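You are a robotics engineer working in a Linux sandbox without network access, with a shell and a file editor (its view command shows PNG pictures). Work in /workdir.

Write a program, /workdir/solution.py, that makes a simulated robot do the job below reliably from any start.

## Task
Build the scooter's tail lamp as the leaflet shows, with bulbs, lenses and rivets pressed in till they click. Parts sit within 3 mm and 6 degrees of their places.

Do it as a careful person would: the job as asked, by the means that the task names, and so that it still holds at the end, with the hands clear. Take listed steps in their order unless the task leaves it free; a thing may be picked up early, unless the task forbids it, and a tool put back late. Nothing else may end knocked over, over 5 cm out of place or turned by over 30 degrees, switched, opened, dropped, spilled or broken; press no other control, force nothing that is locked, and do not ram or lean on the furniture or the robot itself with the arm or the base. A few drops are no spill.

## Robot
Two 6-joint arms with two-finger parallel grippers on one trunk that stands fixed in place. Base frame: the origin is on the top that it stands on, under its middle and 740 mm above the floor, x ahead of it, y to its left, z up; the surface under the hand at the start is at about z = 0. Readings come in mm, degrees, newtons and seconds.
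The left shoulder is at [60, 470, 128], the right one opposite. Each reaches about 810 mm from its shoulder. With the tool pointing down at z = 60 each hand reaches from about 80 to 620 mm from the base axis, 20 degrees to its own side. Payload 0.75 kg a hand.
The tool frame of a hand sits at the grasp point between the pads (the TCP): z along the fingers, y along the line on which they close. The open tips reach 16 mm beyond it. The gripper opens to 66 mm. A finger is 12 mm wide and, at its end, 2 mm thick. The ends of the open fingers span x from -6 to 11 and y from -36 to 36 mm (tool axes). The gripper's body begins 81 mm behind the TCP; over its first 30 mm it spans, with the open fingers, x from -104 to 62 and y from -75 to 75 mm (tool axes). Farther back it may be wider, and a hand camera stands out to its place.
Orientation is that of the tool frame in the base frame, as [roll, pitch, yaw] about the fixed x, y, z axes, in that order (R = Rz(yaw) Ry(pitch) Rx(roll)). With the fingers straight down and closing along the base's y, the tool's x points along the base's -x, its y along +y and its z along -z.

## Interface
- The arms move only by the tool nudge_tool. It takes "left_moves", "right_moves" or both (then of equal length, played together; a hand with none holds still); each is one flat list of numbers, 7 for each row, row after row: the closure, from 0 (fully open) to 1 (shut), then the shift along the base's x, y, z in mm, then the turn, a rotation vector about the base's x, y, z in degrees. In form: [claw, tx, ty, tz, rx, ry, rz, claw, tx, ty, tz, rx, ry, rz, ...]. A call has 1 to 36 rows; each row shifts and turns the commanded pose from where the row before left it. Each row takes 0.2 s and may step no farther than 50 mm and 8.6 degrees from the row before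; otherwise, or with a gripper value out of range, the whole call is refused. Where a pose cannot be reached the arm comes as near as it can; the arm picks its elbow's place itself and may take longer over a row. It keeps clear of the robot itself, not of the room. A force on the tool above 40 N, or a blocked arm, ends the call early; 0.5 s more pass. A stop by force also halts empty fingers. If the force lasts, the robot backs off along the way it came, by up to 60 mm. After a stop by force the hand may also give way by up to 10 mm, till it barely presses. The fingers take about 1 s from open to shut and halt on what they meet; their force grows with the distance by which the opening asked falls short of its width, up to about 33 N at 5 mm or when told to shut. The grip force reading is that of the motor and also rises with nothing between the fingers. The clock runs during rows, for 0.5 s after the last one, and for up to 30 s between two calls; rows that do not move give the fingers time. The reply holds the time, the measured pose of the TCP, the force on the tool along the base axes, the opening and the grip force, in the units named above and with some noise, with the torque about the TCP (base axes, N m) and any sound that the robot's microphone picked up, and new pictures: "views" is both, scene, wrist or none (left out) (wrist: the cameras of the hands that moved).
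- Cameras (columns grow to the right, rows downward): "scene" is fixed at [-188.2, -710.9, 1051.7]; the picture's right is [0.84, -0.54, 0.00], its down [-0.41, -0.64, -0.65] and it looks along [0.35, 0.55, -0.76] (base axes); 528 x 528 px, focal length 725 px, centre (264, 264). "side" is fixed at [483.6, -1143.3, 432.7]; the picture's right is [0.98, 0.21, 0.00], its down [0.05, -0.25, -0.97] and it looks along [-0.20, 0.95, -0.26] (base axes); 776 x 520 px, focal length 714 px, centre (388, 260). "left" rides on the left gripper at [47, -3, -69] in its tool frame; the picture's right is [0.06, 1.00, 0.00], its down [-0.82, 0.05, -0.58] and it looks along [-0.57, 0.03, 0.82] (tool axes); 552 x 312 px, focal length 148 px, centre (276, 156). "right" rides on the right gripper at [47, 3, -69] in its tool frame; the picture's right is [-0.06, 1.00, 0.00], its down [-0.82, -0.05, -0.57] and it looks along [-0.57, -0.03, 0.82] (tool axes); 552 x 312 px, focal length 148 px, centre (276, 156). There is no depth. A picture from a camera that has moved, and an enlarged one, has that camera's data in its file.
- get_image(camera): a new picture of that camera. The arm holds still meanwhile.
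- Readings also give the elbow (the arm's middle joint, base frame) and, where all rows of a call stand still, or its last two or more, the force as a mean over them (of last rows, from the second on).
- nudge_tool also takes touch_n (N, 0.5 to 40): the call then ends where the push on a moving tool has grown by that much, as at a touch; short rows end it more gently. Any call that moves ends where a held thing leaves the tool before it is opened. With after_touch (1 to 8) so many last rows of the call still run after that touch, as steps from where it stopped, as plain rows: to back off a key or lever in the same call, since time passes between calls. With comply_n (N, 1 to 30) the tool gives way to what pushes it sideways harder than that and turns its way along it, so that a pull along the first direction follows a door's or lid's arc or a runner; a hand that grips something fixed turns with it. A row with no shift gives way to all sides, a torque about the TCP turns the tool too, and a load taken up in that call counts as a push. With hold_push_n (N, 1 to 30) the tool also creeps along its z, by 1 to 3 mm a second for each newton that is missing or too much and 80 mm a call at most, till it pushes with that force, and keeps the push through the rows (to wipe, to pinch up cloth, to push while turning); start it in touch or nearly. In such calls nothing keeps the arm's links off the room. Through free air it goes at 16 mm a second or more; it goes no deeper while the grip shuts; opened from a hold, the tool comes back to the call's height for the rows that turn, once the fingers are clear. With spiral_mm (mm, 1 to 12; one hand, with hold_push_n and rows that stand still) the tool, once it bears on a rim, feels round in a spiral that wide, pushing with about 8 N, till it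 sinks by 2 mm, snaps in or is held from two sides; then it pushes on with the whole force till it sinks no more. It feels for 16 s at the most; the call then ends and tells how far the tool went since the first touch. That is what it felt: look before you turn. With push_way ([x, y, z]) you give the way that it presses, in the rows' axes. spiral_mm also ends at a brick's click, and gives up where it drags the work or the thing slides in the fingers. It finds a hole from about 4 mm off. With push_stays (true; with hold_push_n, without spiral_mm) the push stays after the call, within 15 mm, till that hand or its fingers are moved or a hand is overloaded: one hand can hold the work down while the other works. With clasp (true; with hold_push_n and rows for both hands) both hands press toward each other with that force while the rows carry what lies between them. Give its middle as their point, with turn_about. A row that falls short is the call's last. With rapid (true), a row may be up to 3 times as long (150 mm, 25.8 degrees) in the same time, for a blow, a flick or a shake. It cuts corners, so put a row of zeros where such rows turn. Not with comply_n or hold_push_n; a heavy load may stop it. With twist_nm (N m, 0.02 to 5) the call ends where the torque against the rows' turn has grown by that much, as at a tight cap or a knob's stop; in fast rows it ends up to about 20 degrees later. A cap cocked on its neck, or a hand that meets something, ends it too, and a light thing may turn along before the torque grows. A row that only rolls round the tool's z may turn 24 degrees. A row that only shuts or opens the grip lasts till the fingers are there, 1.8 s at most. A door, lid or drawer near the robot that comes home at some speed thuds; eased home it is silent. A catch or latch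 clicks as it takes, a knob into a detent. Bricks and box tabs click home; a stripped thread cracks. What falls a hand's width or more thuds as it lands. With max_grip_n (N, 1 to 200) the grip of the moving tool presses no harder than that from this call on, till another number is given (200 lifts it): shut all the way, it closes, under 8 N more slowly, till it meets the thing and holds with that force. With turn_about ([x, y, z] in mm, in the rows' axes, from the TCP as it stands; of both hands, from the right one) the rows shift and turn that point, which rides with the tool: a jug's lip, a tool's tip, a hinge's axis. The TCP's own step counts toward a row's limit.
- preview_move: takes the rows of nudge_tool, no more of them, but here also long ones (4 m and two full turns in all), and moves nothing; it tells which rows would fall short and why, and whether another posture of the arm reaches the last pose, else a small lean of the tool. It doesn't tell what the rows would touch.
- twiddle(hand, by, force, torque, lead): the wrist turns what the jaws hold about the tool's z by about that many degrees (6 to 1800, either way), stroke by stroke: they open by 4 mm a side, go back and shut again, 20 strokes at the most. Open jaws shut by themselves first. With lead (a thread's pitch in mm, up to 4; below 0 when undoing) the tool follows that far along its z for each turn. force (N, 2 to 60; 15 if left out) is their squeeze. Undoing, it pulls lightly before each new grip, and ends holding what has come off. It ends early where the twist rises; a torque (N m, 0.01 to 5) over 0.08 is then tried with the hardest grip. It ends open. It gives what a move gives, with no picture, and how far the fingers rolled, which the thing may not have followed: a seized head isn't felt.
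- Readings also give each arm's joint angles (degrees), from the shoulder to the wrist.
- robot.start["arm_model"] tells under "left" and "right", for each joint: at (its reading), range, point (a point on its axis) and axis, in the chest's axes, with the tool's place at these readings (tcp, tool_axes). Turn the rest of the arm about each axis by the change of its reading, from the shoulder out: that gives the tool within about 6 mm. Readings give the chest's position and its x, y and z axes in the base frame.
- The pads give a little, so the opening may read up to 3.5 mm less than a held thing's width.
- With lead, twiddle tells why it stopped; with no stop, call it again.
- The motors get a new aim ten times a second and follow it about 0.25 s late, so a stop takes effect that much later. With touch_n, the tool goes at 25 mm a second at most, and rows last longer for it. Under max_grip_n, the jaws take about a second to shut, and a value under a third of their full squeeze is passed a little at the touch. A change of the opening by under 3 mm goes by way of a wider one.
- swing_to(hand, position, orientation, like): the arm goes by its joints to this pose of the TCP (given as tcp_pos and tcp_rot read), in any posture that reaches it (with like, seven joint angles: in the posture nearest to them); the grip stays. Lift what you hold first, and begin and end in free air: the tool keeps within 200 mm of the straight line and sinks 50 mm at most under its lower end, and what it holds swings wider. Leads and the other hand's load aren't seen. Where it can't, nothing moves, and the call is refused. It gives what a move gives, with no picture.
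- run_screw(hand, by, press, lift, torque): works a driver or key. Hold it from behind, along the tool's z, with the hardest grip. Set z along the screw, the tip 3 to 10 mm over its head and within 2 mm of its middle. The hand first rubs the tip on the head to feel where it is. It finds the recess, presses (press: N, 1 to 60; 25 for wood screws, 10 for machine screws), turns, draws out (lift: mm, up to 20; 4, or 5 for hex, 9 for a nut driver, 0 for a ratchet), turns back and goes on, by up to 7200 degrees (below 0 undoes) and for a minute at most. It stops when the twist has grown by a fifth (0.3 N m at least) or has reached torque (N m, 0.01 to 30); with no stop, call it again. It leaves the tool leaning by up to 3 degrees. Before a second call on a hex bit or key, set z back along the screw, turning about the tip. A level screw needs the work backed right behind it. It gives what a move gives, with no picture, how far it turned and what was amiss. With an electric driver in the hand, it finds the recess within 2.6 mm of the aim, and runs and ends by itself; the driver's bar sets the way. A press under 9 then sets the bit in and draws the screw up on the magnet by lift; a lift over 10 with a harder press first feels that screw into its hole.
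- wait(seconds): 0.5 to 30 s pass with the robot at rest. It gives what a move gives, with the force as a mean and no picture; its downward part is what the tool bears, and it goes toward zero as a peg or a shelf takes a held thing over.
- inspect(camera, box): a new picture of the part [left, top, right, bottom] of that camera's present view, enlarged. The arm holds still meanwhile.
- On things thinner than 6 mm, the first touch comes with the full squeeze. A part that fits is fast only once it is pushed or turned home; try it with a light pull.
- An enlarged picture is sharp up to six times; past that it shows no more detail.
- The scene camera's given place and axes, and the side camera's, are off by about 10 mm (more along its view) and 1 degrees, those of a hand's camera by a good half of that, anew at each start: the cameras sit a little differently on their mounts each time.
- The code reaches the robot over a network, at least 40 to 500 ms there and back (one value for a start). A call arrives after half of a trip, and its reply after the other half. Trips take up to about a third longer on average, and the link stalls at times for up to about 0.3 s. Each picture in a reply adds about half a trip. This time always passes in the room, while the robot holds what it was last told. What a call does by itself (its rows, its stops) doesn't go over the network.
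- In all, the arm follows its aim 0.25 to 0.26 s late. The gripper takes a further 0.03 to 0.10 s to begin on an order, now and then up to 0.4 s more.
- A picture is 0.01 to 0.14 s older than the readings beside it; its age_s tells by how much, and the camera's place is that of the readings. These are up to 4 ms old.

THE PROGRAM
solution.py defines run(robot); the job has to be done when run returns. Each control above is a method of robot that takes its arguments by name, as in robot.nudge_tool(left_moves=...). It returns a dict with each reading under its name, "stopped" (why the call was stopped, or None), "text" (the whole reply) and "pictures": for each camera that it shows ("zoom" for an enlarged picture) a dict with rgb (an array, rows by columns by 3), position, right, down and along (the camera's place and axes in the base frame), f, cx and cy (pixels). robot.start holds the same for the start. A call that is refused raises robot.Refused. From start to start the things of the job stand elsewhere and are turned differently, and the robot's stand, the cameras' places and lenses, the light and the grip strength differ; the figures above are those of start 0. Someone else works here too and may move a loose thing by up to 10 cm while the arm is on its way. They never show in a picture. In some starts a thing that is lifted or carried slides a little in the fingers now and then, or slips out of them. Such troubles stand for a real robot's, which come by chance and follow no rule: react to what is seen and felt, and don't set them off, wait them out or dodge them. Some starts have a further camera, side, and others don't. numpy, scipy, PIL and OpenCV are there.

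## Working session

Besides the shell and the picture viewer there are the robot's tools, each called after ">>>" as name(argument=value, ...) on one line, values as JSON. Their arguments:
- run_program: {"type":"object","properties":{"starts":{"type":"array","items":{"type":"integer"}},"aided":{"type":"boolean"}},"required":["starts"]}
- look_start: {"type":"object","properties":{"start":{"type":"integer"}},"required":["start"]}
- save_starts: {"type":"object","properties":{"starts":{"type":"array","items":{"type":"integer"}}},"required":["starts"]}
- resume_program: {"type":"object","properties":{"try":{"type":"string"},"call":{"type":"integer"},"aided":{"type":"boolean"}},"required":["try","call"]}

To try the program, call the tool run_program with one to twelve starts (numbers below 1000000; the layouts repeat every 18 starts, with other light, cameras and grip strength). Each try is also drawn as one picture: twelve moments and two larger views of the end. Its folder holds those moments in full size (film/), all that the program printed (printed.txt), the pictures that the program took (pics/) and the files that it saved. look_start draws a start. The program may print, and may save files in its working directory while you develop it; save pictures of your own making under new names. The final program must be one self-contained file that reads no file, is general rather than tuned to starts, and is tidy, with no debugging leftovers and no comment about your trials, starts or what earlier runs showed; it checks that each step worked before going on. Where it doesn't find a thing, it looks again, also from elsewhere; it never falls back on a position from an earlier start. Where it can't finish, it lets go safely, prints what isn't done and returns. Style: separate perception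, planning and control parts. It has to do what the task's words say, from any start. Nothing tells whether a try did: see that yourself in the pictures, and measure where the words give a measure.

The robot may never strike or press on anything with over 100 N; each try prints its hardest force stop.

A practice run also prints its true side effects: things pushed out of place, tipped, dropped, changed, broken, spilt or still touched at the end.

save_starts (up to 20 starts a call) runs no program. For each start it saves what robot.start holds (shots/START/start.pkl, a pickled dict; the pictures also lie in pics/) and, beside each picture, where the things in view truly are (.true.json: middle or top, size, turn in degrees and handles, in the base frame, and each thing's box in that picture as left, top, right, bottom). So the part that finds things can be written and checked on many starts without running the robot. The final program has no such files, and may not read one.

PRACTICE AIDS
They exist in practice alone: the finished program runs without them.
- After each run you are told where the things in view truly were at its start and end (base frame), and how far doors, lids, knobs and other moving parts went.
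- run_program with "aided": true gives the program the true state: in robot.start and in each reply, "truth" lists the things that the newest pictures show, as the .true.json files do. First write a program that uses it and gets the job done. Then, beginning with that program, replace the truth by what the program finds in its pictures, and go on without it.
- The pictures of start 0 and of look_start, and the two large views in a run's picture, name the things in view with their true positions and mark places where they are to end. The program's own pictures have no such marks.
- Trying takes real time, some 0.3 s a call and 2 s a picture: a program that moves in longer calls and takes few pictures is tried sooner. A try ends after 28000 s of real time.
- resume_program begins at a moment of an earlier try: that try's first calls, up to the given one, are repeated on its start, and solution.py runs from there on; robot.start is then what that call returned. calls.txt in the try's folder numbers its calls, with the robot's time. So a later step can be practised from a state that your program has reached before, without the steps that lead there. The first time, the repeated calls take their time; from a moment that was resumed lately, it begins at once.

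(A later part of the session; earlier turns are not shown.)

```bash
cd /workdir && cat src/a_head.py src/c_control.py
```

```text
"""Builds the scooter's tail lamp as the leaflet shows.

Order of work: reflectors, clear bulbs, orange bulbs, lenses, surround, rivets.

The file has five parts: geometry, control, perception, planning and the job.
Lengths are in mm, angles in degrees, forces in newtons. A pose is a 4 x 4 matrix
in the base frame unless its name says otherwise.
"""
import copy
import functools
import itertools
from dataclasses import dataclass, field, replace

import cv2
import numpy as np
from scipy.optimize import least_squares
from scipy.spatial.transform import Rotation

# =============================================================================
# Geometry
# =============================================================================

UP = np.array([0.0, 0.0, 1.0])


def rot(vector):
    """Rotation matrix of a rotation vector."""
    return cv2.Rodrigues(np.radians(np.asarray(vector, float)))[0]


def rotvec(matrix):
    return Rotation.from_matrix(matrix[:3, :3]).as_rotvec(degrees=True)


def pose(position=(0, 0, 0), rotation=None):
    out = np.eye(4)
    out[:3, 3] = position
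    if rotation is not None:
        out[:3, :3] = rotation
    return out


def flat_pose(x, y, z=0.0, yaw=0.0):
    return pose((x, y, z), rot((0, 0, yaw)))


def inverse(frame):
    back = frame[:3, :3].T
    return pose(-back @ frame[:3, 3], back)


def carry(frame, points):
    """Points given in a frame, expressed in that frame's parent."""
    return np.asarray(points, float) @ frame[:3, :3].T + frame[:3, 3]


def shifted(frame, shift):
    return pose(frame[:3, 3] + shift, frame[:3, :3])


def nudged(frame, step):
    """A frame after a shift and a turn (six numbers) along its own axes."""
    return frame @ pose(step[:3], rot(step[3:]))


def difference(frame, other):
    """The six numbers that nudge one frame onto the other."""
    step = inverse(frame) @ other
    return np.r_[step[:3, 3], rotvec(step)]


def yaw_of(frame):
    return np.degrees(np.arctan2(frame[1, 0], frame[0, 0]))


def tilt_of(frame):
    return np.degrees(np.arccos(np.clip(frame[2, 2], -1, 1)))


def wrap(angle, period=360.0):
    return (angle + period / 2) % period - period / 2


def norm(vectors):
    return np.linalg.norm(vectors, axis=-1)


def unit(vectors):
    return vectors / np.maximum(norm(vectors), 1e-9)[..., None]


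def outside(area, points):
    """How far points lie beyond a level rectangle (its lowest and highest corner), in x and y."""
    return abs(points[..., :2] - np.clip(points[..., :2], *area))


def hand_rotation(yaw, lean=0.0, roll=0.0):
    """Fingers down. At yaw 0 they close along y; a positive lean lowers the camera's side."""
    return rot((0, 0, yaw)) @ rot((0, -lean, 0)) @ rot((roll, 0, 0)) @ np.diag([-1.0, 1.0, -1.0])


class Linkage:
    """One arm's kinematics: waist, shoulder, elbow, forearm roll, wrist pitch, tool roll."""

    LOW = np.array([-170.0, -85.0, 14.0, -120.0, 12.0, -168.0])
    HIGH = np.array([170.0, 76.0, 158.0, 120.0, 122.0, 168.0])

    def __init__(self, model, chest):
        points = np.array(model["point"]) + chest
        self.shoulder = points[1]
        self.upper = norm(points[3] - points[1])
        self.fore = norm(points[5] - points[3])
        self.hand = norm(np.array(model["tcp"]) + chest - points[5])

    def chain(self, q):
        """The tool's pose, and each joint's axis and a point on it."""
        waist = rot((0, 0, q[0]))
        elbow = self.shoulder + waist @ rot((0, q[1], 0))[:, 2] * self.upper
        fore = waist @ rot((0, q[1] + q[2] - 90, 0)) @ rot((q[3], 0, 0))
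        wrist = elbow + fore[:, 0] * self.fore
        tool = fore @ rot((0, q[4] + 90, 0)) @ rot((0, 0, q[5]))
        axes = np.array([UP, waist[:, 1], waist[:, 1], fore[:, 0], fore[:, 1], tool[:, 2]])
        points = np.array([self.shoulder, self.shoulder, elbow, wrist, wrist, wrist])
        return pose(wrist + tool[:, 2] * self.hand, tool), axes, points

    def forward(self, q):
        return self.chain(q)[0]

    def solve(self, tool):
        """Joint angles for a tool pose; out of reach, the elbow comes out straight."""
        reach = tool[:3, 3] - tool[:3, 2] * self.hand - self.shoulder
        cosine = (reach @ reach - self.upper ** 2 - self.fore ** 2) / (2 * self.upper * self.fore)
        elbow = np.arccos(np.clip(cosine, -1, 1))
        shoulder = (np.arctan2(np.hypot(reach[0], reach[1]), reach[2])
                    - np.arctan2(self.fore * np.sin(elbow), self.upper + self.fore * np.cos(elbow)))
        q = np.degrees([np.arctan2(reach[1], reach[0]), shoulder, elbow])
        m = (rot((0, 0, q[0])) @ rot((0, q[1] + q[2] - 90, 0))).T @ tool[:3, :3]
        wrist = [np.arctan2(m[1, 2], -m[2, 2]), np.arccos(np.clip(m[0, 2], -1, 1)),
                 np.arctan2(m[0, 1], -m[0, 0])]
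        return np.r_[q, np.degrees(wrist)]

    def margin(self, tool):
        """Degrees left to the nearest joint limit; below zero the pose is out of reach."""
        q = self.solve(tool)
        return min((q - self.LOW).min(), (self.HIGH - q).min())

    def torques(self, q, force, point):
        """Joint torques (N m) that a force at a point of the hand exerts."""
        _, axes, points = self.chain(q)
        return (axes * np.cross(point - points, force)).sum(1) / 1000

    def weight_torques(self, q):
        tool, axes, points = self.chain(q)
        links = (((points[1] + points[2]) / 2, 7.8, 2), ((points[2] + points[3]) / 2, 7.4, 3),
                 (points[3] + 80 * tool[:3, 2], 7.8, 6))
        total = np.zeros(6)
        for centre, weight, joints in links:
            lever = centre - points[:joints]
            total[:joints] += weight * (axes[:joints, 1] * lever[:, 0] - axes[:joints, 0] * lever[:, 1])
        return total / 1000

    def line(self, start, end, step, turn):
        """Joint angles along a straight line, turning the way round that the wrist allows."""
        q0, q1 = self.solve(start), self.solve(end)
        sweep = [self.forward(q0 + (q1 - q0) * s) for s in np.linspace(0, 1, 5)]
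        angle = sum(norm(difference(a, b)[3:]) for a, b in zip(sweep, sweep[1:]))
        shift = end[:3, 3] - start[:3, 3]
        count = int(np.ceil(max(norm(shift) / step, angle / turn, 1e-6)))
        return [self.solve(pose(start[:3, 3] + shift * s, self.forward(q0 + (q1 - q0) * s)[:3, :3]))
                for s in np.arange(1, count + 1) / count]


# =============================================================================
# Control
# =============================================================================

class Stopped(Exception):
    """A move ended early or could not be made."""


class Arm:
    """Moves one arm in true coordinates, making up for its joints' sag, friction and offsets."""

    STIFFNESS = np.radians([43.0, 265.0, 227.0, 78.0, 37.0, 10.4])   # N m a degree
    SAG = np.array([0.0, 0.02, 0.08, 0.0, 0.03, 0.0])
    SAG_PER_NM = np.array([0.0, 0.162, 0.15, 0.7, 0.4, 0.0])
    BAND = np.array([0.27, 0.09, 0.42, 0.15, 0.12, 0.29])            # friction's dead band
    BAND_PER_NM = np.array([0.0, 0.089, 0.0, 0.0, 0.0, 0.0])
    LAG_ROWS = np.array([0.28, 0.0, 0.03, 0.06, 0.45, 0.2])          # behind the quickest joint
    OPENING = 66.0

    def __init__(self, robot, side):
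        self.robot, self.side = robot, side
        self.sign = 1 if side == "left" else -1
        self.links = Linkage(robot.start["arm_model"][side], np.round(robot.start["chest position"]))
        self.offsets = np.zeros(6)      # true joint angles less their readings
        self.claw = 0.0
        self.snaps = self.pops = 0      # how often a part was heard to click home, and to come loose
        self._read(robot.start)
        self._guess_command()

    def reading_in(self, reply):
        turn = Rotation.from_euler("xyz", reply[self.side + "_tcp_rot"], degrees=True)
        return pose(reply[self.side + "_tcp_pos"], turn.as_matrix())

    def _read(self, reply):
        self.motors = self.links.solve(self.reading_in(reply))
        self.width = reply[self.side + "_width"]
        self.force = np.array(reply.get(self.side + "_mean force", reply[self.side + "_ft_force"]))

    @property
    def tool(self):
        """Where the tool truly is."""
        return self.links.forward(self.motors + self.offsets)

    def _give(self, motors):
        """How far the joints sag, and how wide their dead bands are."""
        load = self.links.weight_torques(motors)
        return self.SAG + self.SAG_PER_NM * load, self.BAND + self.BAND_PER_NM * abs(load)

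    def _guess_command(self):
        self.command = self.links.forward(self.motors - self._give(self.motors)[0])
        self.command_known = False

    def renew_command(self):
        """In free air, give an absolute aim, so that the commanded pose is known exactly."""
        position = np.round(self.command[:3, 3], 1)
        angles = np.round(Rotation.from_matrix(self.command[:3, :3]).as_euler("xyz", degrees=True), 1)
        try:
            reply = self.robot.swing_to(hand=self.side, position=position.tolist(), orientation=angles.tolist())
        except self.robot.Refused:
            return
        self._read(reply)
        self.command = pose(position, Rotation.from_euler("xyz", angles, degrees=True).as_matrix())
        self.command_known = not reply["stopped"]

    def _play(self, commands, **options):
        """Send commanded joint angles as rows."""
        rows, aims, aim = [], [], self.command
        for q in commands:
            goal = self.links.forward(q)
            shift, turn = goal[:3, 3] - aim[:3, 3], rotvec(goal[:3, :3] @ aim[:3, :3].T)
            count = int(max(norm(shift) / 49, norm(turn) / 8.5)) + 1
            shift, turn = np.round(shift / count, 1), np.degrees(np.round(np.radians(turn / count), 4))
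            for _ in range(count):
                aim = pose(aim[:3, 3] + shift, rot(turn) @ aim[:3, :3])
                rows.append([self.claw, *shift, *turn])
                aims.append(aim)
        for first in range(0, len(rows), 36):
            batch = np.array(rows[first:first + 36])
            reply = self.robot.nudge_tool(**{self.side + "_moves": batch.ravel().tolist()}, **options)
            self._read(reply)
            self.command = aims[first + len(batch) - 1]
            heard = str(reply.get("heard"))
            self.snaps += heard.count("snap") + heard.count("click")
            self.pops += heard.count("pop")
            if reply["stopped"] or "out of reach" in reply["text"]:
                self._guess_command()
                raise Stopped(reply["stopped"] or "a pose is out of reach")
        return reply

    def follow(self, path, rest=1, **options):
        """Run through true joint angles. The last row centres the dead bands, so nothing creeps."""
        path = np.vstack([self.motors, np.array(path) - self.offsets])
        path = np.vstack([path] + [path[-1]] * (rest + 1))
        commands, way = [], np.zeros(6)
        for before, here, after in zip(path, path[1:], path[2:]):
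            sag, band = self._give(here)
            way = np.clip(way + (here - before) / 0.04, -1, 1)
            commands.append(here - sag + band * way + self.LAG_ROWS * (after - before) / 2)
        return self._play(commands + [path[-1] - sag], **options)

    def move(self, *goals, step=40.0, turn=7.5, **options):
        """Go through tool poses along straight lines, easing into the last one."""
        path, here = [self.motors + self.offsets], self.tool
        for goal in goals:
            path += self.links.line(here, goal, step, turn)
            here = goal
        last = path[-1] - path[-2]
        if abs(last).max() > 1.0:
            path[-1:] = [path[-1] - last * share for share in (0.4, 0.1, 0.0)]
        return self.follow(path[1:], **options)

    def reaches(self, goal):
        """Whether the robot, which keeps clear of itself, would let the tool down to a pose."""
        path = self.links.line(self.tool, shifted(goal, 130 * UP), 150.0, 30.0) + [self.links.solve(goal)]
        aims = [self.command] + [self.links.forward(q - self.offsets) for q in path]
        rows = [np.r_[0.0, (b - a)[:3, 3], rotvec(b[:3, :3] @ a[:3, :3].T)] for a, b in zip(aims, aims[1:])]
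        try:
            reply = self.robot.preview_move(**{self.side + "_moves": np.ravel(rows).tolist()})
        except self.robot.Refused:
            return False
        return "fall short" not in reply["text"]

    def settle(self, goal, point, within):
        """Correct till a point that rides with the tool is near where the goal has it. Tells whether it is."""
        for tries_left in (2, 1, 0):
            miss = carry(self.tool, point) - carry(goal, point)
            if norm(miss * (1, 1, 0.6)) < within or miss[2] > 4 or not tries_left:
                return norm(miss) < 4
            self.move(goal, step=4.0, rest=0)

    def ask_opening(self, opening):
        """The fingers go to this opening during the next move; 0 shuts them."""
        self.claw = float(np.clip((self.OPENING - opening) / 66.7, 0, 1)) if opening else 1.0

    def set_opening(self, opening):
        self.ask_opening(opening)
        self._play([self.links.solve(self.command)] * 3)

    def press(self, goal, point, *forces):
        """Aim at a pose, and on top of that push a point that rides with the tool down, force by force."""
        q = self.links.solve(goal)
        sag, band = self._give(q - self.offsets)
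        torques = [self.links.torques(q, -force * UP, carry(goal, point)) for force in forces]
        return self._play([q - self.offsets - sag + torque / self.STIFFNESS + band * np.tanh(torque / 0.5)
                           for torque in torques])

    def press_home(self, goal, point, forces=(5.0, 10.0, 15.0)):
        """Press harder and harder till there is a click, and ease off again without pulling."""
        snaps = self.snaps
        for force in forces:
            height = (carry(self.tool, point) - carry(goal, point))[2]
            self.press(shifted(goal, min(0.0, height - 1) * UP), point, force / 2, force, force, force)
            if self.snaps > snaps:
                break
        self.press(self.tool, point, *np.linspace(0.7 * force, 0.6, 4), 0.6)
```

```bash
cd /workdir && cat src/b_shapes.py
```

```text
BRIGHT = np.array([1.0, 1.0, 1.0]) / 3      # how log colour changes from outside an edge to inside
DARK = -BRIGHT
ORANGE = np.array([0.3, 0.0, -0.3])
RED = np.array([0.3, -0.15, -0.15])
ANY = np.zeros(3)


@dataclass
class Edges:
    """Points on a thing's visible edges."""
    points: np.ndarray
    along: np.ndarray
    outward: np.ndarray
    contrast: np.ndarray

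    def __getitem__(self, keep):
        return Edges(self.points[keep], self.along[keep], self.outward[keep], self.contrast[keep])

    def __len__(self):
        return len(self.points)

    @staticmethod
    def joined(pieces):
        return Edges(*(np.vstack([getattr(piece, name) for piece in pieces])
                       for name in ("points", "along", "outward", "contrast")))


def loop(radius, z, half=(0.0, 0.0), at=(0.0, 0.0), contrast=ANY, spacing=3.0):
    """A level rounded rectangle: a rectangle of that half size, grown by the radius."""
    points, outward = [], []
    if radius:
        count = 4 * max(3, round(np.pi * radius / 2 / spacing))
        turn = (np.arange(count) + 0.5) * 2 * np.pi / count
        outward.append(np.c_[np.cos(turn), np.sin(turn)])
        points.append(np.sign(outward[0]) * half + radius * outward[0])
    for axis in (0, 1):
        count = int(np.ceil(2 * half[axis] / spacing))
        run = np.outer(((np.arange(count) + 0.5) / max(count, 1) * 2 - 1) * half[axis], np.eye(2)[axis])
        for side in (1, -1):
            outward.append(np.tile(side * np.eye(2)[1 - axis], (count, 1)))
            points.append(run + outward[-1] * (half[1 - axis] + radius))
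    points, outward = np.vstack(points) + at, np.vstack(outward)
    outward = np.c_[outward, np.zeros(len(points))]
    return Edges(np.c_[points, np.full(len(points), z)], np.cross(UP, outward), outward,
                 np.tile(contrast, (len(points), 1)))


class Solid:
    """A convex body: a level rectangle, grown by a radius that changes with height."""

    def __init__(self, profile, half=(0.0, 0.0), at=(0.0, 0.0), contrast=ANY):
        self.half, self.at, self.contrast = np.array(half, float), np.array(at, float), contrast
        profile = np.array(profile, float)
        turn = np.radians(np.add.outer([0, 90, 180, 270], np.linspace(0.01, 89.99, 10)).ravel())
        ways = np.c_[np.cos(turn), np.sin(turn)]
        self.cloud = np.vstack([np.c_[np.sign(ways) * half + radius * ways + at, np.full(len(ways), z)]
                                for radius, z in profile])
        self.centre = (self.cloud.min(0) + self.cloud.max(0)) / 2
        self.radius = norm(self.cloud - self.centre).max()
        walls = unit(np.diff(profile, axis=0))[:, ::-1] * (1, -1)
        self.walls = np.vstack([walls, (0, -1), (0, 1)])
        self.levels = np.r_[(walls * profile[1:]).sum(1), -profile[0, 1], profile[-1, 1]]

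    def distance(self, points):
        """A lower bound of the distance to the body; below zero inside it."""
        beyond = abs(points[..., :2] - self.at) - self.half
        radius = norm(np.maximum(beyond, 0)) + np.minimum(beyond.max(-1), 0)
        return (np.stack([radius, points[..., 2]], -1) @ self.walls.T - self.levels).max(-1)

    def covers(self, eye, points):
        """Which points the body hides from the eye."""
        rays = points[:, None] + unit(eye - points)[:, None] * np.geomspace(0.5, 60, 20)[:, None]
        return self.distance(rays).min(1) < 0.1

    def outline(self, eye, count=56):
        sight = unit(self.centre - eye)
        across = unit(np.cross(sight, np.eye(3)[abs(sight).argmin()]))
        rays = self.cloud - eye
        flat = rays @ np.array([across, np.cross(sight, across)]).T / (rays @ sight)[:, None]
        hull = cv2.convexHull((1000 * flat).astype(np.float32), returnPoints=False).ravel()
        hull = np.r_[hull, hull[0]]
        run = np.r_[0, np.cumsum(norm(np.diff(flat[hull], axis=0)))]
        place = np.interp((np.arange(count) + 0.5) / count * run[-1], run, np.arange(len(hull)))
        first, second = self.cloud[hull[place.astype(int)]], self.cloud[hull[place.astype(int) + 1]]
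        points = first + (second - first) * (place % 1)[:, None]
        outward = unit(np.cross(second - first, points - eye))
        outward *= np.sign(((points - self.centre) * outward).sum(1))[:, None]
        return Edges(points, np.cross(outward, unit(points - eye)), outward, np.tile(self.contrast, (count, 1)))


def prism(radius, bottom, top, half=(0.0, 0.0), at=(0.0, 0.0), contrast=ANY):
    return Solid([(radius, bottom), (radius, top)], half, at, contrast)


def seen_through(mouth, eye, edges):
    """Those edges inside a hollow that the eye sees through the hollow's top."""
    top = mouth.cloud[:, 2].max()
    rays = eye - edges.points
    exits = edges.points + rays * ((top - edges.points[:, 2]) / np.maximum(rays[:, 2], 1e-3))[:, None]
    exits[:, 2] = mouth.centre[2]
    return edges[mouth.distance(exits) < -0.3]


class Shape:
    """A part's form. It stands on z = 0, and x is its long way."""
    INSETS = (2.0, 4.0, 6.0)

    def __init__(self, *solids):
        self.solids = solids
        self.cloud = np.vstack([solid.cloud for solid in solids])
        self.size = np.ptp(self.cloud, axis=0)
        self.centre = self.cloud[:, 2].max() / 2 * UP
        length, width, _ = np.ptp(solids[0].cloud, axis=0)
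        sole = [(x, y, 0) for x in np.arange(width - length, length - width, 24) / 2 for y in (-width / 2, 0, width / 2)]
        self.bulk = np.vstack([self.cloud[::3], *sole])     # points for checking its room
        self.plain = self      # what can be seen of it from afar

    def edges(self, eye):
        pieces = []
        for solid in self.solids:
            outline = solid.outline(eye, int(np.clip(1.2 * norm(np.ptp(solid.cloud, axis=0)), 28, 110)))
            for other in self.solids:
                if other is not solid:
                    outline = outline[~other.covers(eye, outline.points)]
            pieces.append(outline)
        return Edges.joined(pieces + self.inner_edges(eye))

    def inner_edges(self, eye):
        return []

    def skin(self, eye):
        """Points inside the outline, where the part shows its colour."""
        outline = self.solids[0].outline(eye, 60 // len(self.INSETS))
        return np.vstack([outline.points - inset * outline.outward for inset in self.INSETS])


class Reflector(Shape):
    def __init__(self, radius, half, holes, hole, floor=2.5, height=19.8, wall=1.1):
        super().__init__(Solid([(radius - 0.6, 0), (radius, 0.8), (radius, height)], half))
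        self.mouth = prism(radius - wall, 0, height, half)
        self.rim = loop(radius - wall, height, half, contrast=DARK)
        self.holes = Edges.joined([loop(hole, floor, at=(x, 0)) for x in holes])
        self.underside = [loop(radius - wall, 0, half), *(loop(hole + 0.7, 0, at=(x, 0)) for x in holes)]

    def inner_edges(self, eye):
        if eye[2] < 0:
            return self.underside
        return [self.rim, seen_through(self.mouth, eye, self.holes)] if eye[2] > self.size[2] else []


class Bulb(Shape):
    """A glass on a flat blade. The blade's top shows through the glass, and each face has two dark strips."""

    def __init__(self, profile, blade, contrast, floor_contrast):
        radius, z = profile[0]
        super().__init__(Solid(profile, contrast=contrast),
                         Solid([(0.05, 0), (0.6, 0.7), (0.6, z)], np.subtract(blade, 0.55)))
        self.plain = Shape(self.solids[0])
        self.floor = loop(radius, z, contrast=floor_contrast, spacing=1.5)
        self.blade_top = loop(0, z + 0.3, blade, contrast=-floor_contrast, spacing=0.9)
        face, strip, side, up = np.array(list(itertools.product((1, -1), (1, -1), (1, -1), range(2, 8)))).T
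        self.strips = Edges(np.c_[strip * blade[0] / 2 + 0.3 * side, face * blade[1], up], np.tile(UP, (len(up), 1)),
                            np.outer(side, (1, 0, 0)), np.tile(DARK, (len(up), 1)))

    def inner_edges(self, eye):
        sight = unit(eye - self.centre)
        facing = np.sign(self.strips.points[:, 1]) * sight[1] > 0.3
        strips = self.strips[facing & ~self.solids[0].covers(eye, self.strips.points)]
        return [strips, self.floor, self.blade_top] if sight[2] > 0.15 else [strips]


class Lens(Shape):
    def __init__(self, radius, shoulder, crown, half, contrast, height=48.0, wall=1.6):
        turn = np.linspace(0, np.pi / 2, 7)
        dome = np.c_[crown + (radius - crown) * np.cos(turn), shoulder + (height - shoulder) * np.sin(turn)]
        super().__init__(Solid([(radius, 0), *dome], half, contrast=contrast))
        self.rim = [loop(radius, 0, half), loop(radius - wall, 0, half)]

    def inner_edges(self, eye):
        return self.rim if eye[2] < -10 else []


class Rivet(Shape):
    def __init__(self, head, neck, shoulder, top, crown, stem, tip):
        super().__init__(Solid([(head, neck), (head, shoulder), (crown, top)]),
                         Solid([(tip, 0), (stem, 2), (stem, neck)]))
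        self.crown = loop(crown, top, spacing=1.5)

    def inner_edges(self, eye):
        return [self.crown] if eye[2] > self.size[2] else []


class Surround(Shape):
    INSETS = (2.2,)

    def __init__(self, radius, height, tab, opening, corner, length, hole):
        ends = (-1, 1)
        super().__init__(prism(radius, 0, height, (76, 0), contrast=DARK),
                         *(prism(4.5, 0, tab, (10.5, 8.5), (115 * end, 0), DARK) for end in ends))
        windows = [(corner, height, (length - corner, opening - corner), (0, 0))]
        windows += [(opening, height, (0, 0), (76 * end, 0)) for end in ends]
        windows += [(hole, tab, (0, 0), (117 * end, 0)) for end in ends]
        self.windows = [(prism(r, 0, z, half, at), loop(r, z, half, at, BRIGHT, 5), loop(r, 0, half, at, BRIGHT, 5))
                        for r, z, half, at in windows]

    def inner_edges(self, eye):
        pieces = []
        for mouth, top, bottom in self.windows:
            pieces += [top[((eye - top.points) * top.outward).sum(1) > 0], seen_through(mouth, eye, bottom)]
        return pieces


class Housing:
    """The lamp's housing in its jig. Its x runs lengthwise; z = 0 is the bench."""
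    DECK, RIM, SOCKET_TOP, JIG = 33.7, 42.2, 45.2, 26.6
    STOP_AT, INDICATOR_AT, RIVET_AT = 20.0, 76.0, 117.0

    def __init__(self):
        pieces = [loop(13.2, self.RIM, (29.85, 5.85), contrast=DARK, spacing=5)]
        flanks = loop(0, self.DECK, (72, 27.95), spacing=5)
        pieces.append(flanks[flanks.outward[:, 0] == 0])
        for end in (1, -1):
            stop, indicator, rivet = ((end * u, 0) for u in (self.STOP_AT, self.INDICATOR_AT, self.RIVET_AT))
            tab = loop(4.5, self.DECK, (8.4, 8.4), rivet)
            pieces += [loop(11.0, self.SOCKET_TOP - 1.1, at=stop, contrast=BRIGHT),
                       loop(8.5, self.SOCKET_TOP - 1.1, at=indicator, contrast=BRIGHT, spacing=2.3),
                       loop(0, self.SOCKET_TOP - 1.4, (7.8, 2.5), stop, DARK),
                       loop(0, self.SOCKET_TOP - 1.4, (5.0, 2.2), indicator, DARK),
                       loop(19.05, self.RIM, at=indicator, contrast=DARK, spacing=5),
                       loop(4.1, self.DECK - 0.6, at=rivet, contrast=DARK, spacing=1.6),
                       tab[tab.outward[:, 0] * end > -0.1]]
            for side in (1, -1):
                block = loop(0, self.JIG, (12.4, 4), (end * 62.5, side * 33.9), BRIGHT, 4)
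                pieces.append(block[block.outward[:, 1] * side > -0.5])
        self.lines = Edges.joined(pieces)
        self.solids = [prism(28, 0, self.DECK, (76, 0)), prism(4.5, 0, self.DECK, (125.5, 8.4)),
                       prism(21, 0, self.RIM, (76, 0)), prism(3, 0, 24, (14, 10), (4, 42)),
                       prism(1, 0, 13, (11, 8), (34, 53))]
        self.solids += [prism(0.5, 0, top, (12, reach), (62.5 * end, 0))
                        for end in (1, -1) for top, reach in ((self.JIG, 37.6), (12, 40))]
        self.grey = np.array([(u, v, self.DECK) for u in (-125, -108, -50, 50, 108, 125) for v in (-8, 8)])
        self.corners = np.array([(u, v, self.DECK) for u in (-131, 131) for v in (-16, 16)]
                                + [(u, v, self.JIG) for u in (-76, 76) for v in (-39, 39)], float)

    def edges(self, eye):
        return self.lines


HOUSING = Housing()


@dataclass(eq=False)
class Kind:
    name: str
    shape: Shape
    colour: tuple         # ranges of log red/green, log green/blue and log brightness, against the housing's grey
    period: float         # it looks the same after this turn; 0 if it is round
    tips_at: float        # how high on it the fingertips go
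    seat: float           # the height of its foot when it is home
    mouth: float          # the height of its foot when it begins to go in
    places: tuple         # where along the housing parts of this kind go
    clicks: bool = True
    handed: bool = False  # the two look alike, but each catches in one of the places only
    falls: tuple = (90, 180)    # the angles at which it comes to rest when it tips over

    @property
    def width(self):
        return self.shape.size[1]

    @property
    def oblong(self):
        return self.shape.size[0] > 1.2 * self.width

    def resting(self, tip, on_end=False):
        """Its pose on the bench when tipped over by that angle, sideways or onto its end."""
        turn = rot((tip, 0, 0)) @ rot((0, 0, 90 * on_end))
        return pose(-turn @ self.shape.centre * (1, 1, 0) - (self.shape.cloud @ turn[2]).min() * UP, turn)

    def rests(self, fallen=True):
        """The poses in which it can be on the bench: upright, and then the fallen ones."""
        poses = [self.resting(tip) for tip in (0, *self.falls)]
        if self.oblong and 90 in self.falls:
            poses.append(self.resting(90, on_end=True))
        return poses if fallen else poses[:1]


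MIDDLE, ENDS = (0.0,), (Housing.INDICATOR_AT, -Housing.INDICATOR_AT)
CHROME = ((-0.08, 0.1), (-0.08, 0.11), (-1.1, 0.7))
LONG_REFLECTOR = Kind("long reflector", Reflector(12, (30, 6), (-20, 20), hole=12.0), CHROME,
                      period=180, tips_at=11.0, seat=34.3, mouth=Housing.SOCKET_TOP, places=MIDDLE, clicks=False)
ROUND_REFLECTOR = Kind("round reflector", Reflector(18, (0, 0), (0,), hole=9.25), CHROME,
                       period=0, tips_at=11.0, seat=34.3, mouth=Housing.SOCKET_TOP, places=ENDS, clicks=False)
CLEAR_BULB = Kind("clear bulb",
                  Bulb([(8.17, 10), (10, 14.7), (10, 31.4), (7.5, 38), (5.9, 39.65), (2, 40.95)],
                       (7.6, 2.37), ANY, BRIGHT),
                  ((-0.05, 0.06), (-0.05, 0.065), (-0.6, 0.4)),
                  period=180, tips_at=20.0, seat=35.8, mouth=Housing.SOCKET_TOP,
                  places=(Housing.STOP_AT, -Housing.STOP_AT), falls=(90,))
ORANGE_BULB = Kind("orange bulb",
                   Bulb([(6.14, 9.1), (7.5, 13.8), (7.5, 29.1), (5.74, 33.8), (4.85, 35), (1.5, 36)],
                        (4.93, 2.05), ORANGE, np.array([0.5, 0, 0])),
                   ((0.3, 0.75), (0.5, 2.2), (-1.4, 0.0)),
                   period=180, tips_at=20.0, seat=35.8, mouth=Housing.SOCKET_TOP, places=ENDS, falls=(90,))
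RED_LENS = Kind("red lens", Lens(16.2, 35.5, 4.0, (30.7, 6.6), RED), ((0.45, 2.2), (-0.1, 0.24), (-2.0, -0.7)),
                period=180, tips_at=17.0, seat=33.9, mouth=Housing.RIM, places=MIDDLE)
ORANGE_LENS = Kind("orange lens", Lens(23.0, 33.8, 15.0, (0, 0), ORANGE), ((0.35, 0.95), (0.45, 2.4), (-1.7, -0.2)),
                   period=0, tips_at=17.0, seat=33.9, mouth=Housing.RIM, places=ENDS, handed=True)
SURROUND = Kind("surround", Surround(28.3, 13.0, 4.0, 24.1, 18.3, 48.3, 4.8), ((-0.1, 0.1), (-0.1, 0.12), (-3.0, -0.7)),
                period=180, tips_at=2.5, seat=34.2, mouth=71.0, places=MIDDLE, clicks=False, falls=())
RIVET = Kind("rivet", Rivet(8, 13.9, 22.5, 24, 6.46, 3.83, 2.5), ((-0.06, 0.1), (0.035, 0.22), (-0.45, 0.8)),
             period=0, tips_at=15.5, seat=25.5, mouth=Housing.DECK, places=(Housing.RIVET_AT, -Housing.RIVET_AT),
             falls=(71, 90, 180))
ORDER = (LONG_REFLECTOR, ROUND_REFLECTOR, CLEAR_BULB, ORANGE_BULB, ORANGE_LENS, RED_LENS, SURROUND, RIVET)
# The wooden board for spare bulbs is no part of the lamp, but it can be in the fingers' way.
BOARD = Kind("board", Shape(prism(1, 0, 7, (77.5, 47), (-2, 0)), prism(1, 0, 19, (19, 47), (56.5, 0)),
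                            *(prism(radius, 7, 17, at=(x, y), contrast=DARK)
                              for radius, x in ((10.5, -55.5), (8.5, 0)) for y in (25, -25))),
             ((0.1, 0.35), (0.2, 0.7), (-0.7, 0.4)), period=360, tips_at=0, seat=0, mouth=0, places=())


class Hand:
    """The gripper's form, in tool axes."""
    PAD, TIP = np.array([2.5, 0.0, 9.0]), np.array([2.5, 0.0, 16.0])
    # A finger's cross sections: z, then from and to in x, then from and to in y beyond the opening.
    SECTIONS = np.array([(-62, -28, 25, 4, 26), (-52, -32, 31, 4, 26), (-35, -24, 20, 3, 23.5),
                         (-20, -17.4, 16.1, 2, 18), (0, -8.5, 11, 0.8, 9.5), (16, -2.5, 7.5, 0, 2)])
    # Rail, camera, motor and wrist: the lowest and the highest corner of each.
    BLOCKS = (((-35, -75, -111), (32, 75, -81)), ((30, -24, -100), (64, 24, -64)),
              ((-110, -24, -140), (-35, 24, -86)), ((-45, -40, -240), (32, 40, -111)))

    def __init__(self):
        heights = np.r_[np.arange(16, -20, -3), np.arange(-20, -82, -8)]
        sections = np.array([np.interp(heights, self.SECTIONS[:, 0], column) for column in self.SECTIONS.T]).T
        self.finger = np.array([(x, y, z) for z, x0, x1, y0, y1 in sections
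                                for x in np.linspace(x0, x1, 5) for y in (y0, y1)])
        faces = []
        for low, high in self.BLOCKS:
            ticks = [np.linspace(a, b, int((b - a) / 14) + 2) for a, b in zip(low, high)]
            grid = np.stack(np.meshgrid(*ticks), -1).reshape(-1, 3)
            faces.append(grid[((grid == low) | (grid == high)).any(1)])
        self.body = np.vstack(faces)
        # What the robot keeps away from its own body: the gripper's whole width, down to the tips.
        self.span = np.array([(x, y, z) for x in (-25, 25) for y in (-70, -35, 0, 35, 70) for z in (-100, -45, 10)])

    def fingers(self, opening):
        return [(self.finger + (0, opening / 2, 0)) * (1, side, 1) for side in (1, -1)]

    def points(self, opening):
        return np.vstack([*self.fingers(opening), self.body])


HAND = Hand()
```

```bash
cd /workdir && cat src/d_vision.py
```

```text
# =============================================================================
# Perception
# =============================================================================

RING = cv2.circle(np.zeros((33, 33), np.uint8), (16, 16), 16, 1)      # goes round a socket


class View:
    """A picture with its camera's true pose."""

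    def __init__(self, picture, camera, grey=0.0):
        self.rgb = picture["rgb"]
        self.smooth = cv2.GaussianBlur(self.rgb.astype(np.float32), (0, 0), 0.6)
        self.logs = np.log(self.smooth + 20) - np.float32(grey)
        self.ceiling = np.log(247 + 20) - grey
        self.f = picture["f"]
        self.centre = np.array([picture["cx"], picture["cy"]]) - 0.5
        self.camera = camera
        self.clear = np.zeros(self.rgb.shape[:2], np.uint8)
        self.clear[2:-2, 2:-2] = 1

    @property
    def eye(self):
        return self.camera[:3, 3]

    def project(self, points):
        local = (points - self.eye) @ self.camera[:3, :3]
        return local[..., :2] / np.maximum(local[..., 2:], 1.0) * self.f + self.centre

    def pixels_per_mm(self, point):
        return self.f / max((point - self.eye) @ self.camera[:3, 2], 1.0)

    def hide(self, points, margin=2):
        """Leave out what lies behind a convex body."""
        hull = cv2.convexHull(np.clip(self.project(points), -2e4, 2e4).round().astype(np.int32))
        cv2.fillConvexPoly(self.clear, hull, 0)
        cv2.polylines(self.clear, [hull], True, 0, 2 * margin + 1)

    def without(self, bodies):
        view = copy.copy(self)
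        view.clear = self.clear.copy()
        for frame, solid in bodies:
            points = carry(frame, solid.cloud)
            points = points[(points - self.eye) @ self.camera[:3, 2] > 5]
            if len(points):
                view.hide(points)
        return view

    def shows(self, pixels):
        height, width = self.clear.shape
        return self.clear[np.clip(pixels[..., 1].round(), 0, height - 1).astype(int),
                          np.clip(pixels[..., 0].round(), 0, width - 1).astype(int)] > 0

    def has_colour(self, logs, colour):
        """Which of these pixels may be of a colour. An overexposed channel is truly brighter than it reads."""
        most = logs + 0.25 * (logs > self.ceiling)
        (low, high), brightness = np.transpose(colour), logs.mean(-1)
        tinted = (most[..., :2] - logs[..., 1:] > low[:2]) & (logs[..., :2] - most[..., 1:] < high[:2])
        return tinted.all(-1) & (brightness > low[2]) & (brightness < high[2])

    def coloured(self, points, colour):
        """For each of these points that is in view, whether it has a colour."""
        pixels = self.project(points)
        return self.has_colour(sample(self.logs, pixels[None])[0], colour)[self.shows(pixels)]

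    def plan(self, low, high, z):
        """The picture laid on a level plane, one pixel a millimetre, and where it is valid."""
        x, y = np.meshgrid(np.arange(low[0], high[0]), np.arange(low[1], high[1]), indexing="ij")
        pixels = self.project(np.dstack([x, y, np.full(x.shape, z)]))
        return sample(self.logs, pixels), self.shows(pixels)

    def trace(self, edges, frame):
        """Where edges lie in the picture, and their outward directions there."""
        pixels = self.project(carry(frame, edges.points))
        along = self.project(carry(frame, edges.points + 0.05 * edges.along)) - pixels
        outward = self.project(carry(frame, edges.points + 0.05 * edges.outward)) - pixels
        normals = unit(along[:, ::-1] * (1, -1))
        return pixels, normals * np.where((normals * outward).sum(1) < 0, -1, 1)[:, None]

    def nearest_edges(self, pixels, normals, contrast, reach):
        """How far along each normal the picture has a fitting edge, and whether it has one."""
        steps = np.arange(-np.ceil(reach) - 1, np.ceil(reach) + 1.1, 0.5)
        lines = pixels[:, None] + normals[:, None] * steps[:, None]
        sideways = (normals[:, ::-1] * (1, -1))[:, None]
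        profile = sum(sample(self.smooth, lines + k * sideways) for k in (-1.2, 0, 1.2)) / 3
        drop = (profile[:, :-2] - profile[:, 2:]) / (profile.mean(1, keepdims=True) + 20)
        strength, steps = edge_strength(drop, contrast[:, None]), steps[2:-2]
        before, here, after = strength[:, :-2], strength[:, 1:-1], strength[:, 2:]
        peaks = np.where((here >= before) & (here >= after) & (here > 0.025), here, 0)
        best = (np.sqrt(peaks) * np.exp(-0.5 * (steps / reach) ** 2)).argmax(1)
        a, b, c = (values[np.arange(len(best)), best] for values in (before, here, after))
        found = peaks.max(1) > 0
        offsets = np.where(found, steps[best] + 0.25 * (a - c) / np.minimum(a - 2 * b + c, -1e-6), 0)
        return offsets, found & self.shows(pixels + normals * offsets[:, None])


def sample(image, pixels):
    pixels = pixels.astype(np.float32)
    return cv2.remap(image, pixels[..., 0], pixels[..., 1], cv2.INTER_LINEAR, borderMode=cv2.BORDER_REPLICATE)


def edge_strength(drop, contrast):
    """How well a fall in log colour across an edge agrees with the expected contrast."""
    grey = drop @ BRIGHT
    any_kind = np.sqrt(np.maximum(9 * ((drop * drop) @ BRIGHT) - 8 * grey * grey, 0))
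    return np.where(contrast.any(-1), np.einsum("...k,...k->...", drop, contrast), any_kind)


@dataclass
class Fit:
    frame: np.ndarray
    support: float            # the share of the edges in view that the pictures bear out
    shown: float              # the share of the edges that is in view
    information: np.ndarray   # inverse covariance of a nudge of the frame


def fit_edges(shape, views, guess, spread, reach, start=None):
    """Lay a shape's edges on the pictures'. The spread (six numbers, or six nudges) says how sure the guess is."""
    frame = guess if start is None else start
    spread = np.diag(spread) if np.ndim(spread) == 1 else spread
    prior = np.linalg.inv(spread.T @ spread)
    for share in (1.0, 1.0, 0.6, 0.35, 0.2, 0.0, 0.0):
        slopes, gaps, weights, scales, total = [], [], [], [], 0
        for view in views:
            edges = shape.edges(carry(inverse(frame), view.eye))
            pixels, normals = view.trace(edges, frame)
            keep = view.shows(pixels)
            total += len(edges)
            if not keep.any():
                continue
            edges, pixels, normals = edges[keep], pixels[keep], normals[keep]
            zoom = view.pixels_per_mm(frame[:3, 3])
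            window = max(2.0, 0.5 * zoom, share * reach * zoom)
            offsets, found = view.nearest_edges(pixels, normals, edges.contrast, window)
            moved = [view.project(carry(nudged(frame, step), edges.points)) for step in np.eye(6) * 1e-3]
            slopes.append(((np.array(moved) - pixels) * normals).sum(2).T * 1e3)
            gaps.append(offsets)
            weights.append(found)
            scales.append(np.full(len(edges), window / 2))
        if not slopes:
            return Fit(frame, 0.0, 0.0, prior)
        slopes, gaps, found, scales = (np.concatenate(v) for v in (slopes, gaps, weights, scales))
        pull, step = difference(frame, guess), np.zeros(6)
        for widen in (3, 2, 1, 1, 1):
            misfit = (gaps - slopes @ step) / scales
            weight = found / (1 + (misfit / widen) ** 2) ** 2 / scales ** 2
            information = slopes.T @ (slopes * weight[:, None]) + prior
            step = np.linalg.solve(information, slopes.T @ (weight * gaps) + prior @ pull)
        frame = nudged(frame, step)
    return Fit(frame, np.mean(found & (abs(misfit) < 1)), len(gaps) / total, information)


def peaks_of(image, apart, most):
    """The highest local maxima, as rows and columns."""
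    spots = np.argwhere((image == cv2.dilate(image, np.ones((2 * apart + 1,) * 2, np.uint8))) & (image > 0))
    return spots[np.argsort(-image[spots[:, 0], spots[:, 1]])[:most]]


def find_housing(view, expected=None):
    """Fit the housing where it is expected, or else to four bright sockets in a row."""
    if expected is not None:
        fit = fit_edges(HOUSING, [view], expected, (10, 10, 20, 6, 6, 6), 4.0)
        if fit.support > 0.93:
            return fit
    low = view.eye[:2] - 320
    plan, valid = view.plan(low, low + 640, Housing.SOCKET_TOP)
    bright = cv2.morphologyEx(plan.mean(2), cv2.MORPH_CLOSE, np.ones((7, 7), np.uint8))
    around = cv2.dilate(cv2.GaussianBlur(plan.mean(2), (0, 0), 2), RING)
    spots = (cv2.GaussianBlur(bright, (0, 0), 3.5) - around) * valid
    peaks = peaks_of(cv2.GaussianBlur(np.maximum(spots, 0), (0, 0), 2), 10, 40)
    inner = (1 - Housing.STOP_AT / Housing.INDICATOR_AT) / 2
    rows = []
    for a in peaks:
        for b in peaks:
            scale = norm(b - a) / (2 * Housing.INDICATOR_AT)
            if tuple(b[::-1]) > tuple(a[::-1]) and 0.85 < scale < 1.15:
                weakest = min(spots[tuple(np.round(a + (b - a) * s).astype(int))] for s in (0, inner, 1 - inner, 1))
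                rows.append((weakest, scale, low + (a + b) / 2, b - a))
    best = Fit(pose(), 0.0, 0.0, np.eye(6))
    for _, scale, middle, way in sorted(rows, key=lambda row: -row[0])[:3]:
        top = view.eye + (np.r_[middle, Housing.SOCKET_TOP] - view.eye) / scale
        guess = flat_pose(*(top - Housing.SOCKET_TOP * UP), np.degrees(np.arctan2(way[1], way[0])))
        for reach in (4.0, 3.0):
            fit = fit_edges(HOUSING, [view], guess, (10, 10, 20, 6, 6, 6), reach)
            guess = fit.frame
        best = max(best, fit, key=lambda f: f.support)
        if best.support > 0.7:
            break
    return best


class HandCamera:
    """Takes pictures with a hand's camera and says where it truly was."""

    def __init__(self, robot, arm):
        self.robot, self.arm = robot, arm
        self.whole = robot.start["pictures"][arm.side]
        self.pairs = []
        self.greys = []     # the housing's colour, as this camera shows it
        self.note_given_place(robot.start)
        self.mount = self.given_mount

    @staticmethod
    def given_pose(picture):
        u, _, v = np.linalg.svd(np.array([picture["right"], picture["down"], picture["along"]]).T)
        return pose(picture["position"], u @ v)

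    def note_given_place(self, reply):
        """Learn how the place that comes with a picture follows from the tool's reading."""
        self.pairs.append((self.arm.reading_in(reply), self.given_pose(reply["pictures"][self.arm.side])))
        terms = np.vstack([np.c_[tool[:3, :3], np.eye(3)] for tool, _ in self.pairs] + [0.1 * np.eye(6)[3:]])
        gaps = np.concatenate([(camera - tool)[:3, 3] for tool, camera in self.pairs] + [np.zeros(3)])
        solution = np.linalg.lstsq(terms, gaps, rcond=None)[0]
        turns = Rotation.from_matrix([(inverse(tool) @ camera)[:3, :3] for tool, camera in self.pairs])
        self.given_mount, self.given_shift = pose(solution[:3], turns.mean().as_matrix()), solution[3:]

    def motors_at(self, picture):
        camera = shifted(self.given_pose(picture), -self.given_shift)
        return self.arm.links.solve(camera @ inverse(self.given_mount))

    def view_of(self, picture):
        tool = self.arm.links.forward(self.motors_at(picture) + self.arm.offsets)
        view = View(picture, tool @ self.mount, np.median(self.greys, 0) if self.greys else 0.0)
        view.tool, view.picture = tool, picture
        for finger in HAND.fingers(self.arm.width):
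            view.hide(carry(tool, finger[finger[:, 2] > -55]))
        return view

    def look(self, points, margin=10.0):
        """An enlarged picture of these points."""
        whole = View(self.whole, self.arm.tool @ self.mount)
        size = np.array(whole.clear.shape[::-1], float)
        pixels = np.clip(whole.project(points), 0, size)
        low, high = pixels.min(0), pixels.max(0)
        extent = high - low + 2 * margin * whole.pixels_per_mm(points.mean(0))
        box = size * np.clip((extent / size).max(), 1 / 6, 0.9)
        corner = np.clip((low + high - box) / 2, 0, size - box)
        return self.look_at_box(np.r_[corner, np.minimum(corner + box, size)])

    def look_wide(self, zoom):
        """The middle of the field that the fingers leave free."""
        height, width = self.whole["rgb"].shape[:2]
        return self.look_at_box((width / 2 * (1 - 1 / zoom), 0, width / 2 * (1 + 1 / zoom), height / zoom))

    def look_at_box(self, box):
        reply = self.robot.inspect(camera=self.arm.side, box=[float(v) for v in box])
        return self.view_of(reply["pictures"]["zoom"])

    def watching(self, target, distance, rotation, ahead=9.0):
        """The tool pose in which the camera sees a target so many degrees ahead of the fingers' direction."""
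        sight = rot((0, -ahead, 0))[:, 2]
        return pose(target - rotation @ (sight * distance + self.mount[:3, 3]), rotation)


class Calibration:
    """Finds the joints' offsets, the cameras' mounts and the housing's pose from pictures of the housing."""

    SPREAD = np.r_[1.0, 0.6, 0.6, 2.5, 2.0, 1.5, 6.0, 6.0, 6.0, 0.5, 0.5, 0.5]
    PLAY = np.diag(np.square([0.15, 0.15, 0.2, 0.06, 0.06, 0.06]))

    def __init__(self, cameras):
        self.cameras = cameras
        self.sightings = []
        self.values = None
        self.housing = None

    def add(self, camera, view, fit):
        weight = np.linalg.cholesky(np.linalg.inv(np.linalg.inv(fit.information) + self.PLAY)).T
        self.sightings.append((camera, view.picture, inverse(view.camera) @ fit.frame, weight))
        deck = view.project(carry(fit.frame, HOUSING.grey))
        if view.shows(deck).any():
            camera.greys.append(np.median(np.log(sample(view.smooth, deck[None])[0][view.shows(deck)] + 20), 0))
        if self.values is None:
            self.values = np.r_[np.zeros(12 * len(self.cameras)), fit.frame[:2, 3], 0.0, yaw_of(fit.frame)]
        motors = [camera.motors_at(picture) for camera, picture, _, _ in self.sightings]
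        self.values = least_squares(self._misfit, self.values, args=(motors,), loss="soft_l1", f_scale=2.5,
                                    x_scale="jac", max_nfev=25, ftol=1e-4).x
        self._apply(self.values)

    def count(self, camera):
        return sum(sighting[0] is camera for sighting in self.sightings)

    def _apply(self, values):
        for camera, own in zip(self.cameras, values[:-4].reshape(-1, 12)):
            camera.arm.offsets, camera.mount = own[:6], nudged(camera.given_mount, own[6:])
        self.housing = flat_pose(*values[-4:])

    def _misfit(self, values, motors):
        self._apply(values)
        terms = [(values[:-4].reshape(-1, 12) / self.SPREAD).ravel(), values[-2:-1] / 1.0]
        for (camera, _, seen, weight), q in zip(self.sightings, motors):
            tool = camera.arm.links.forward(q + camera.arm.offsets)
            terms.append(weight @ difference(tool @ camera.mount @ seen, self.housing))
        return np.concatenate(terms)
```

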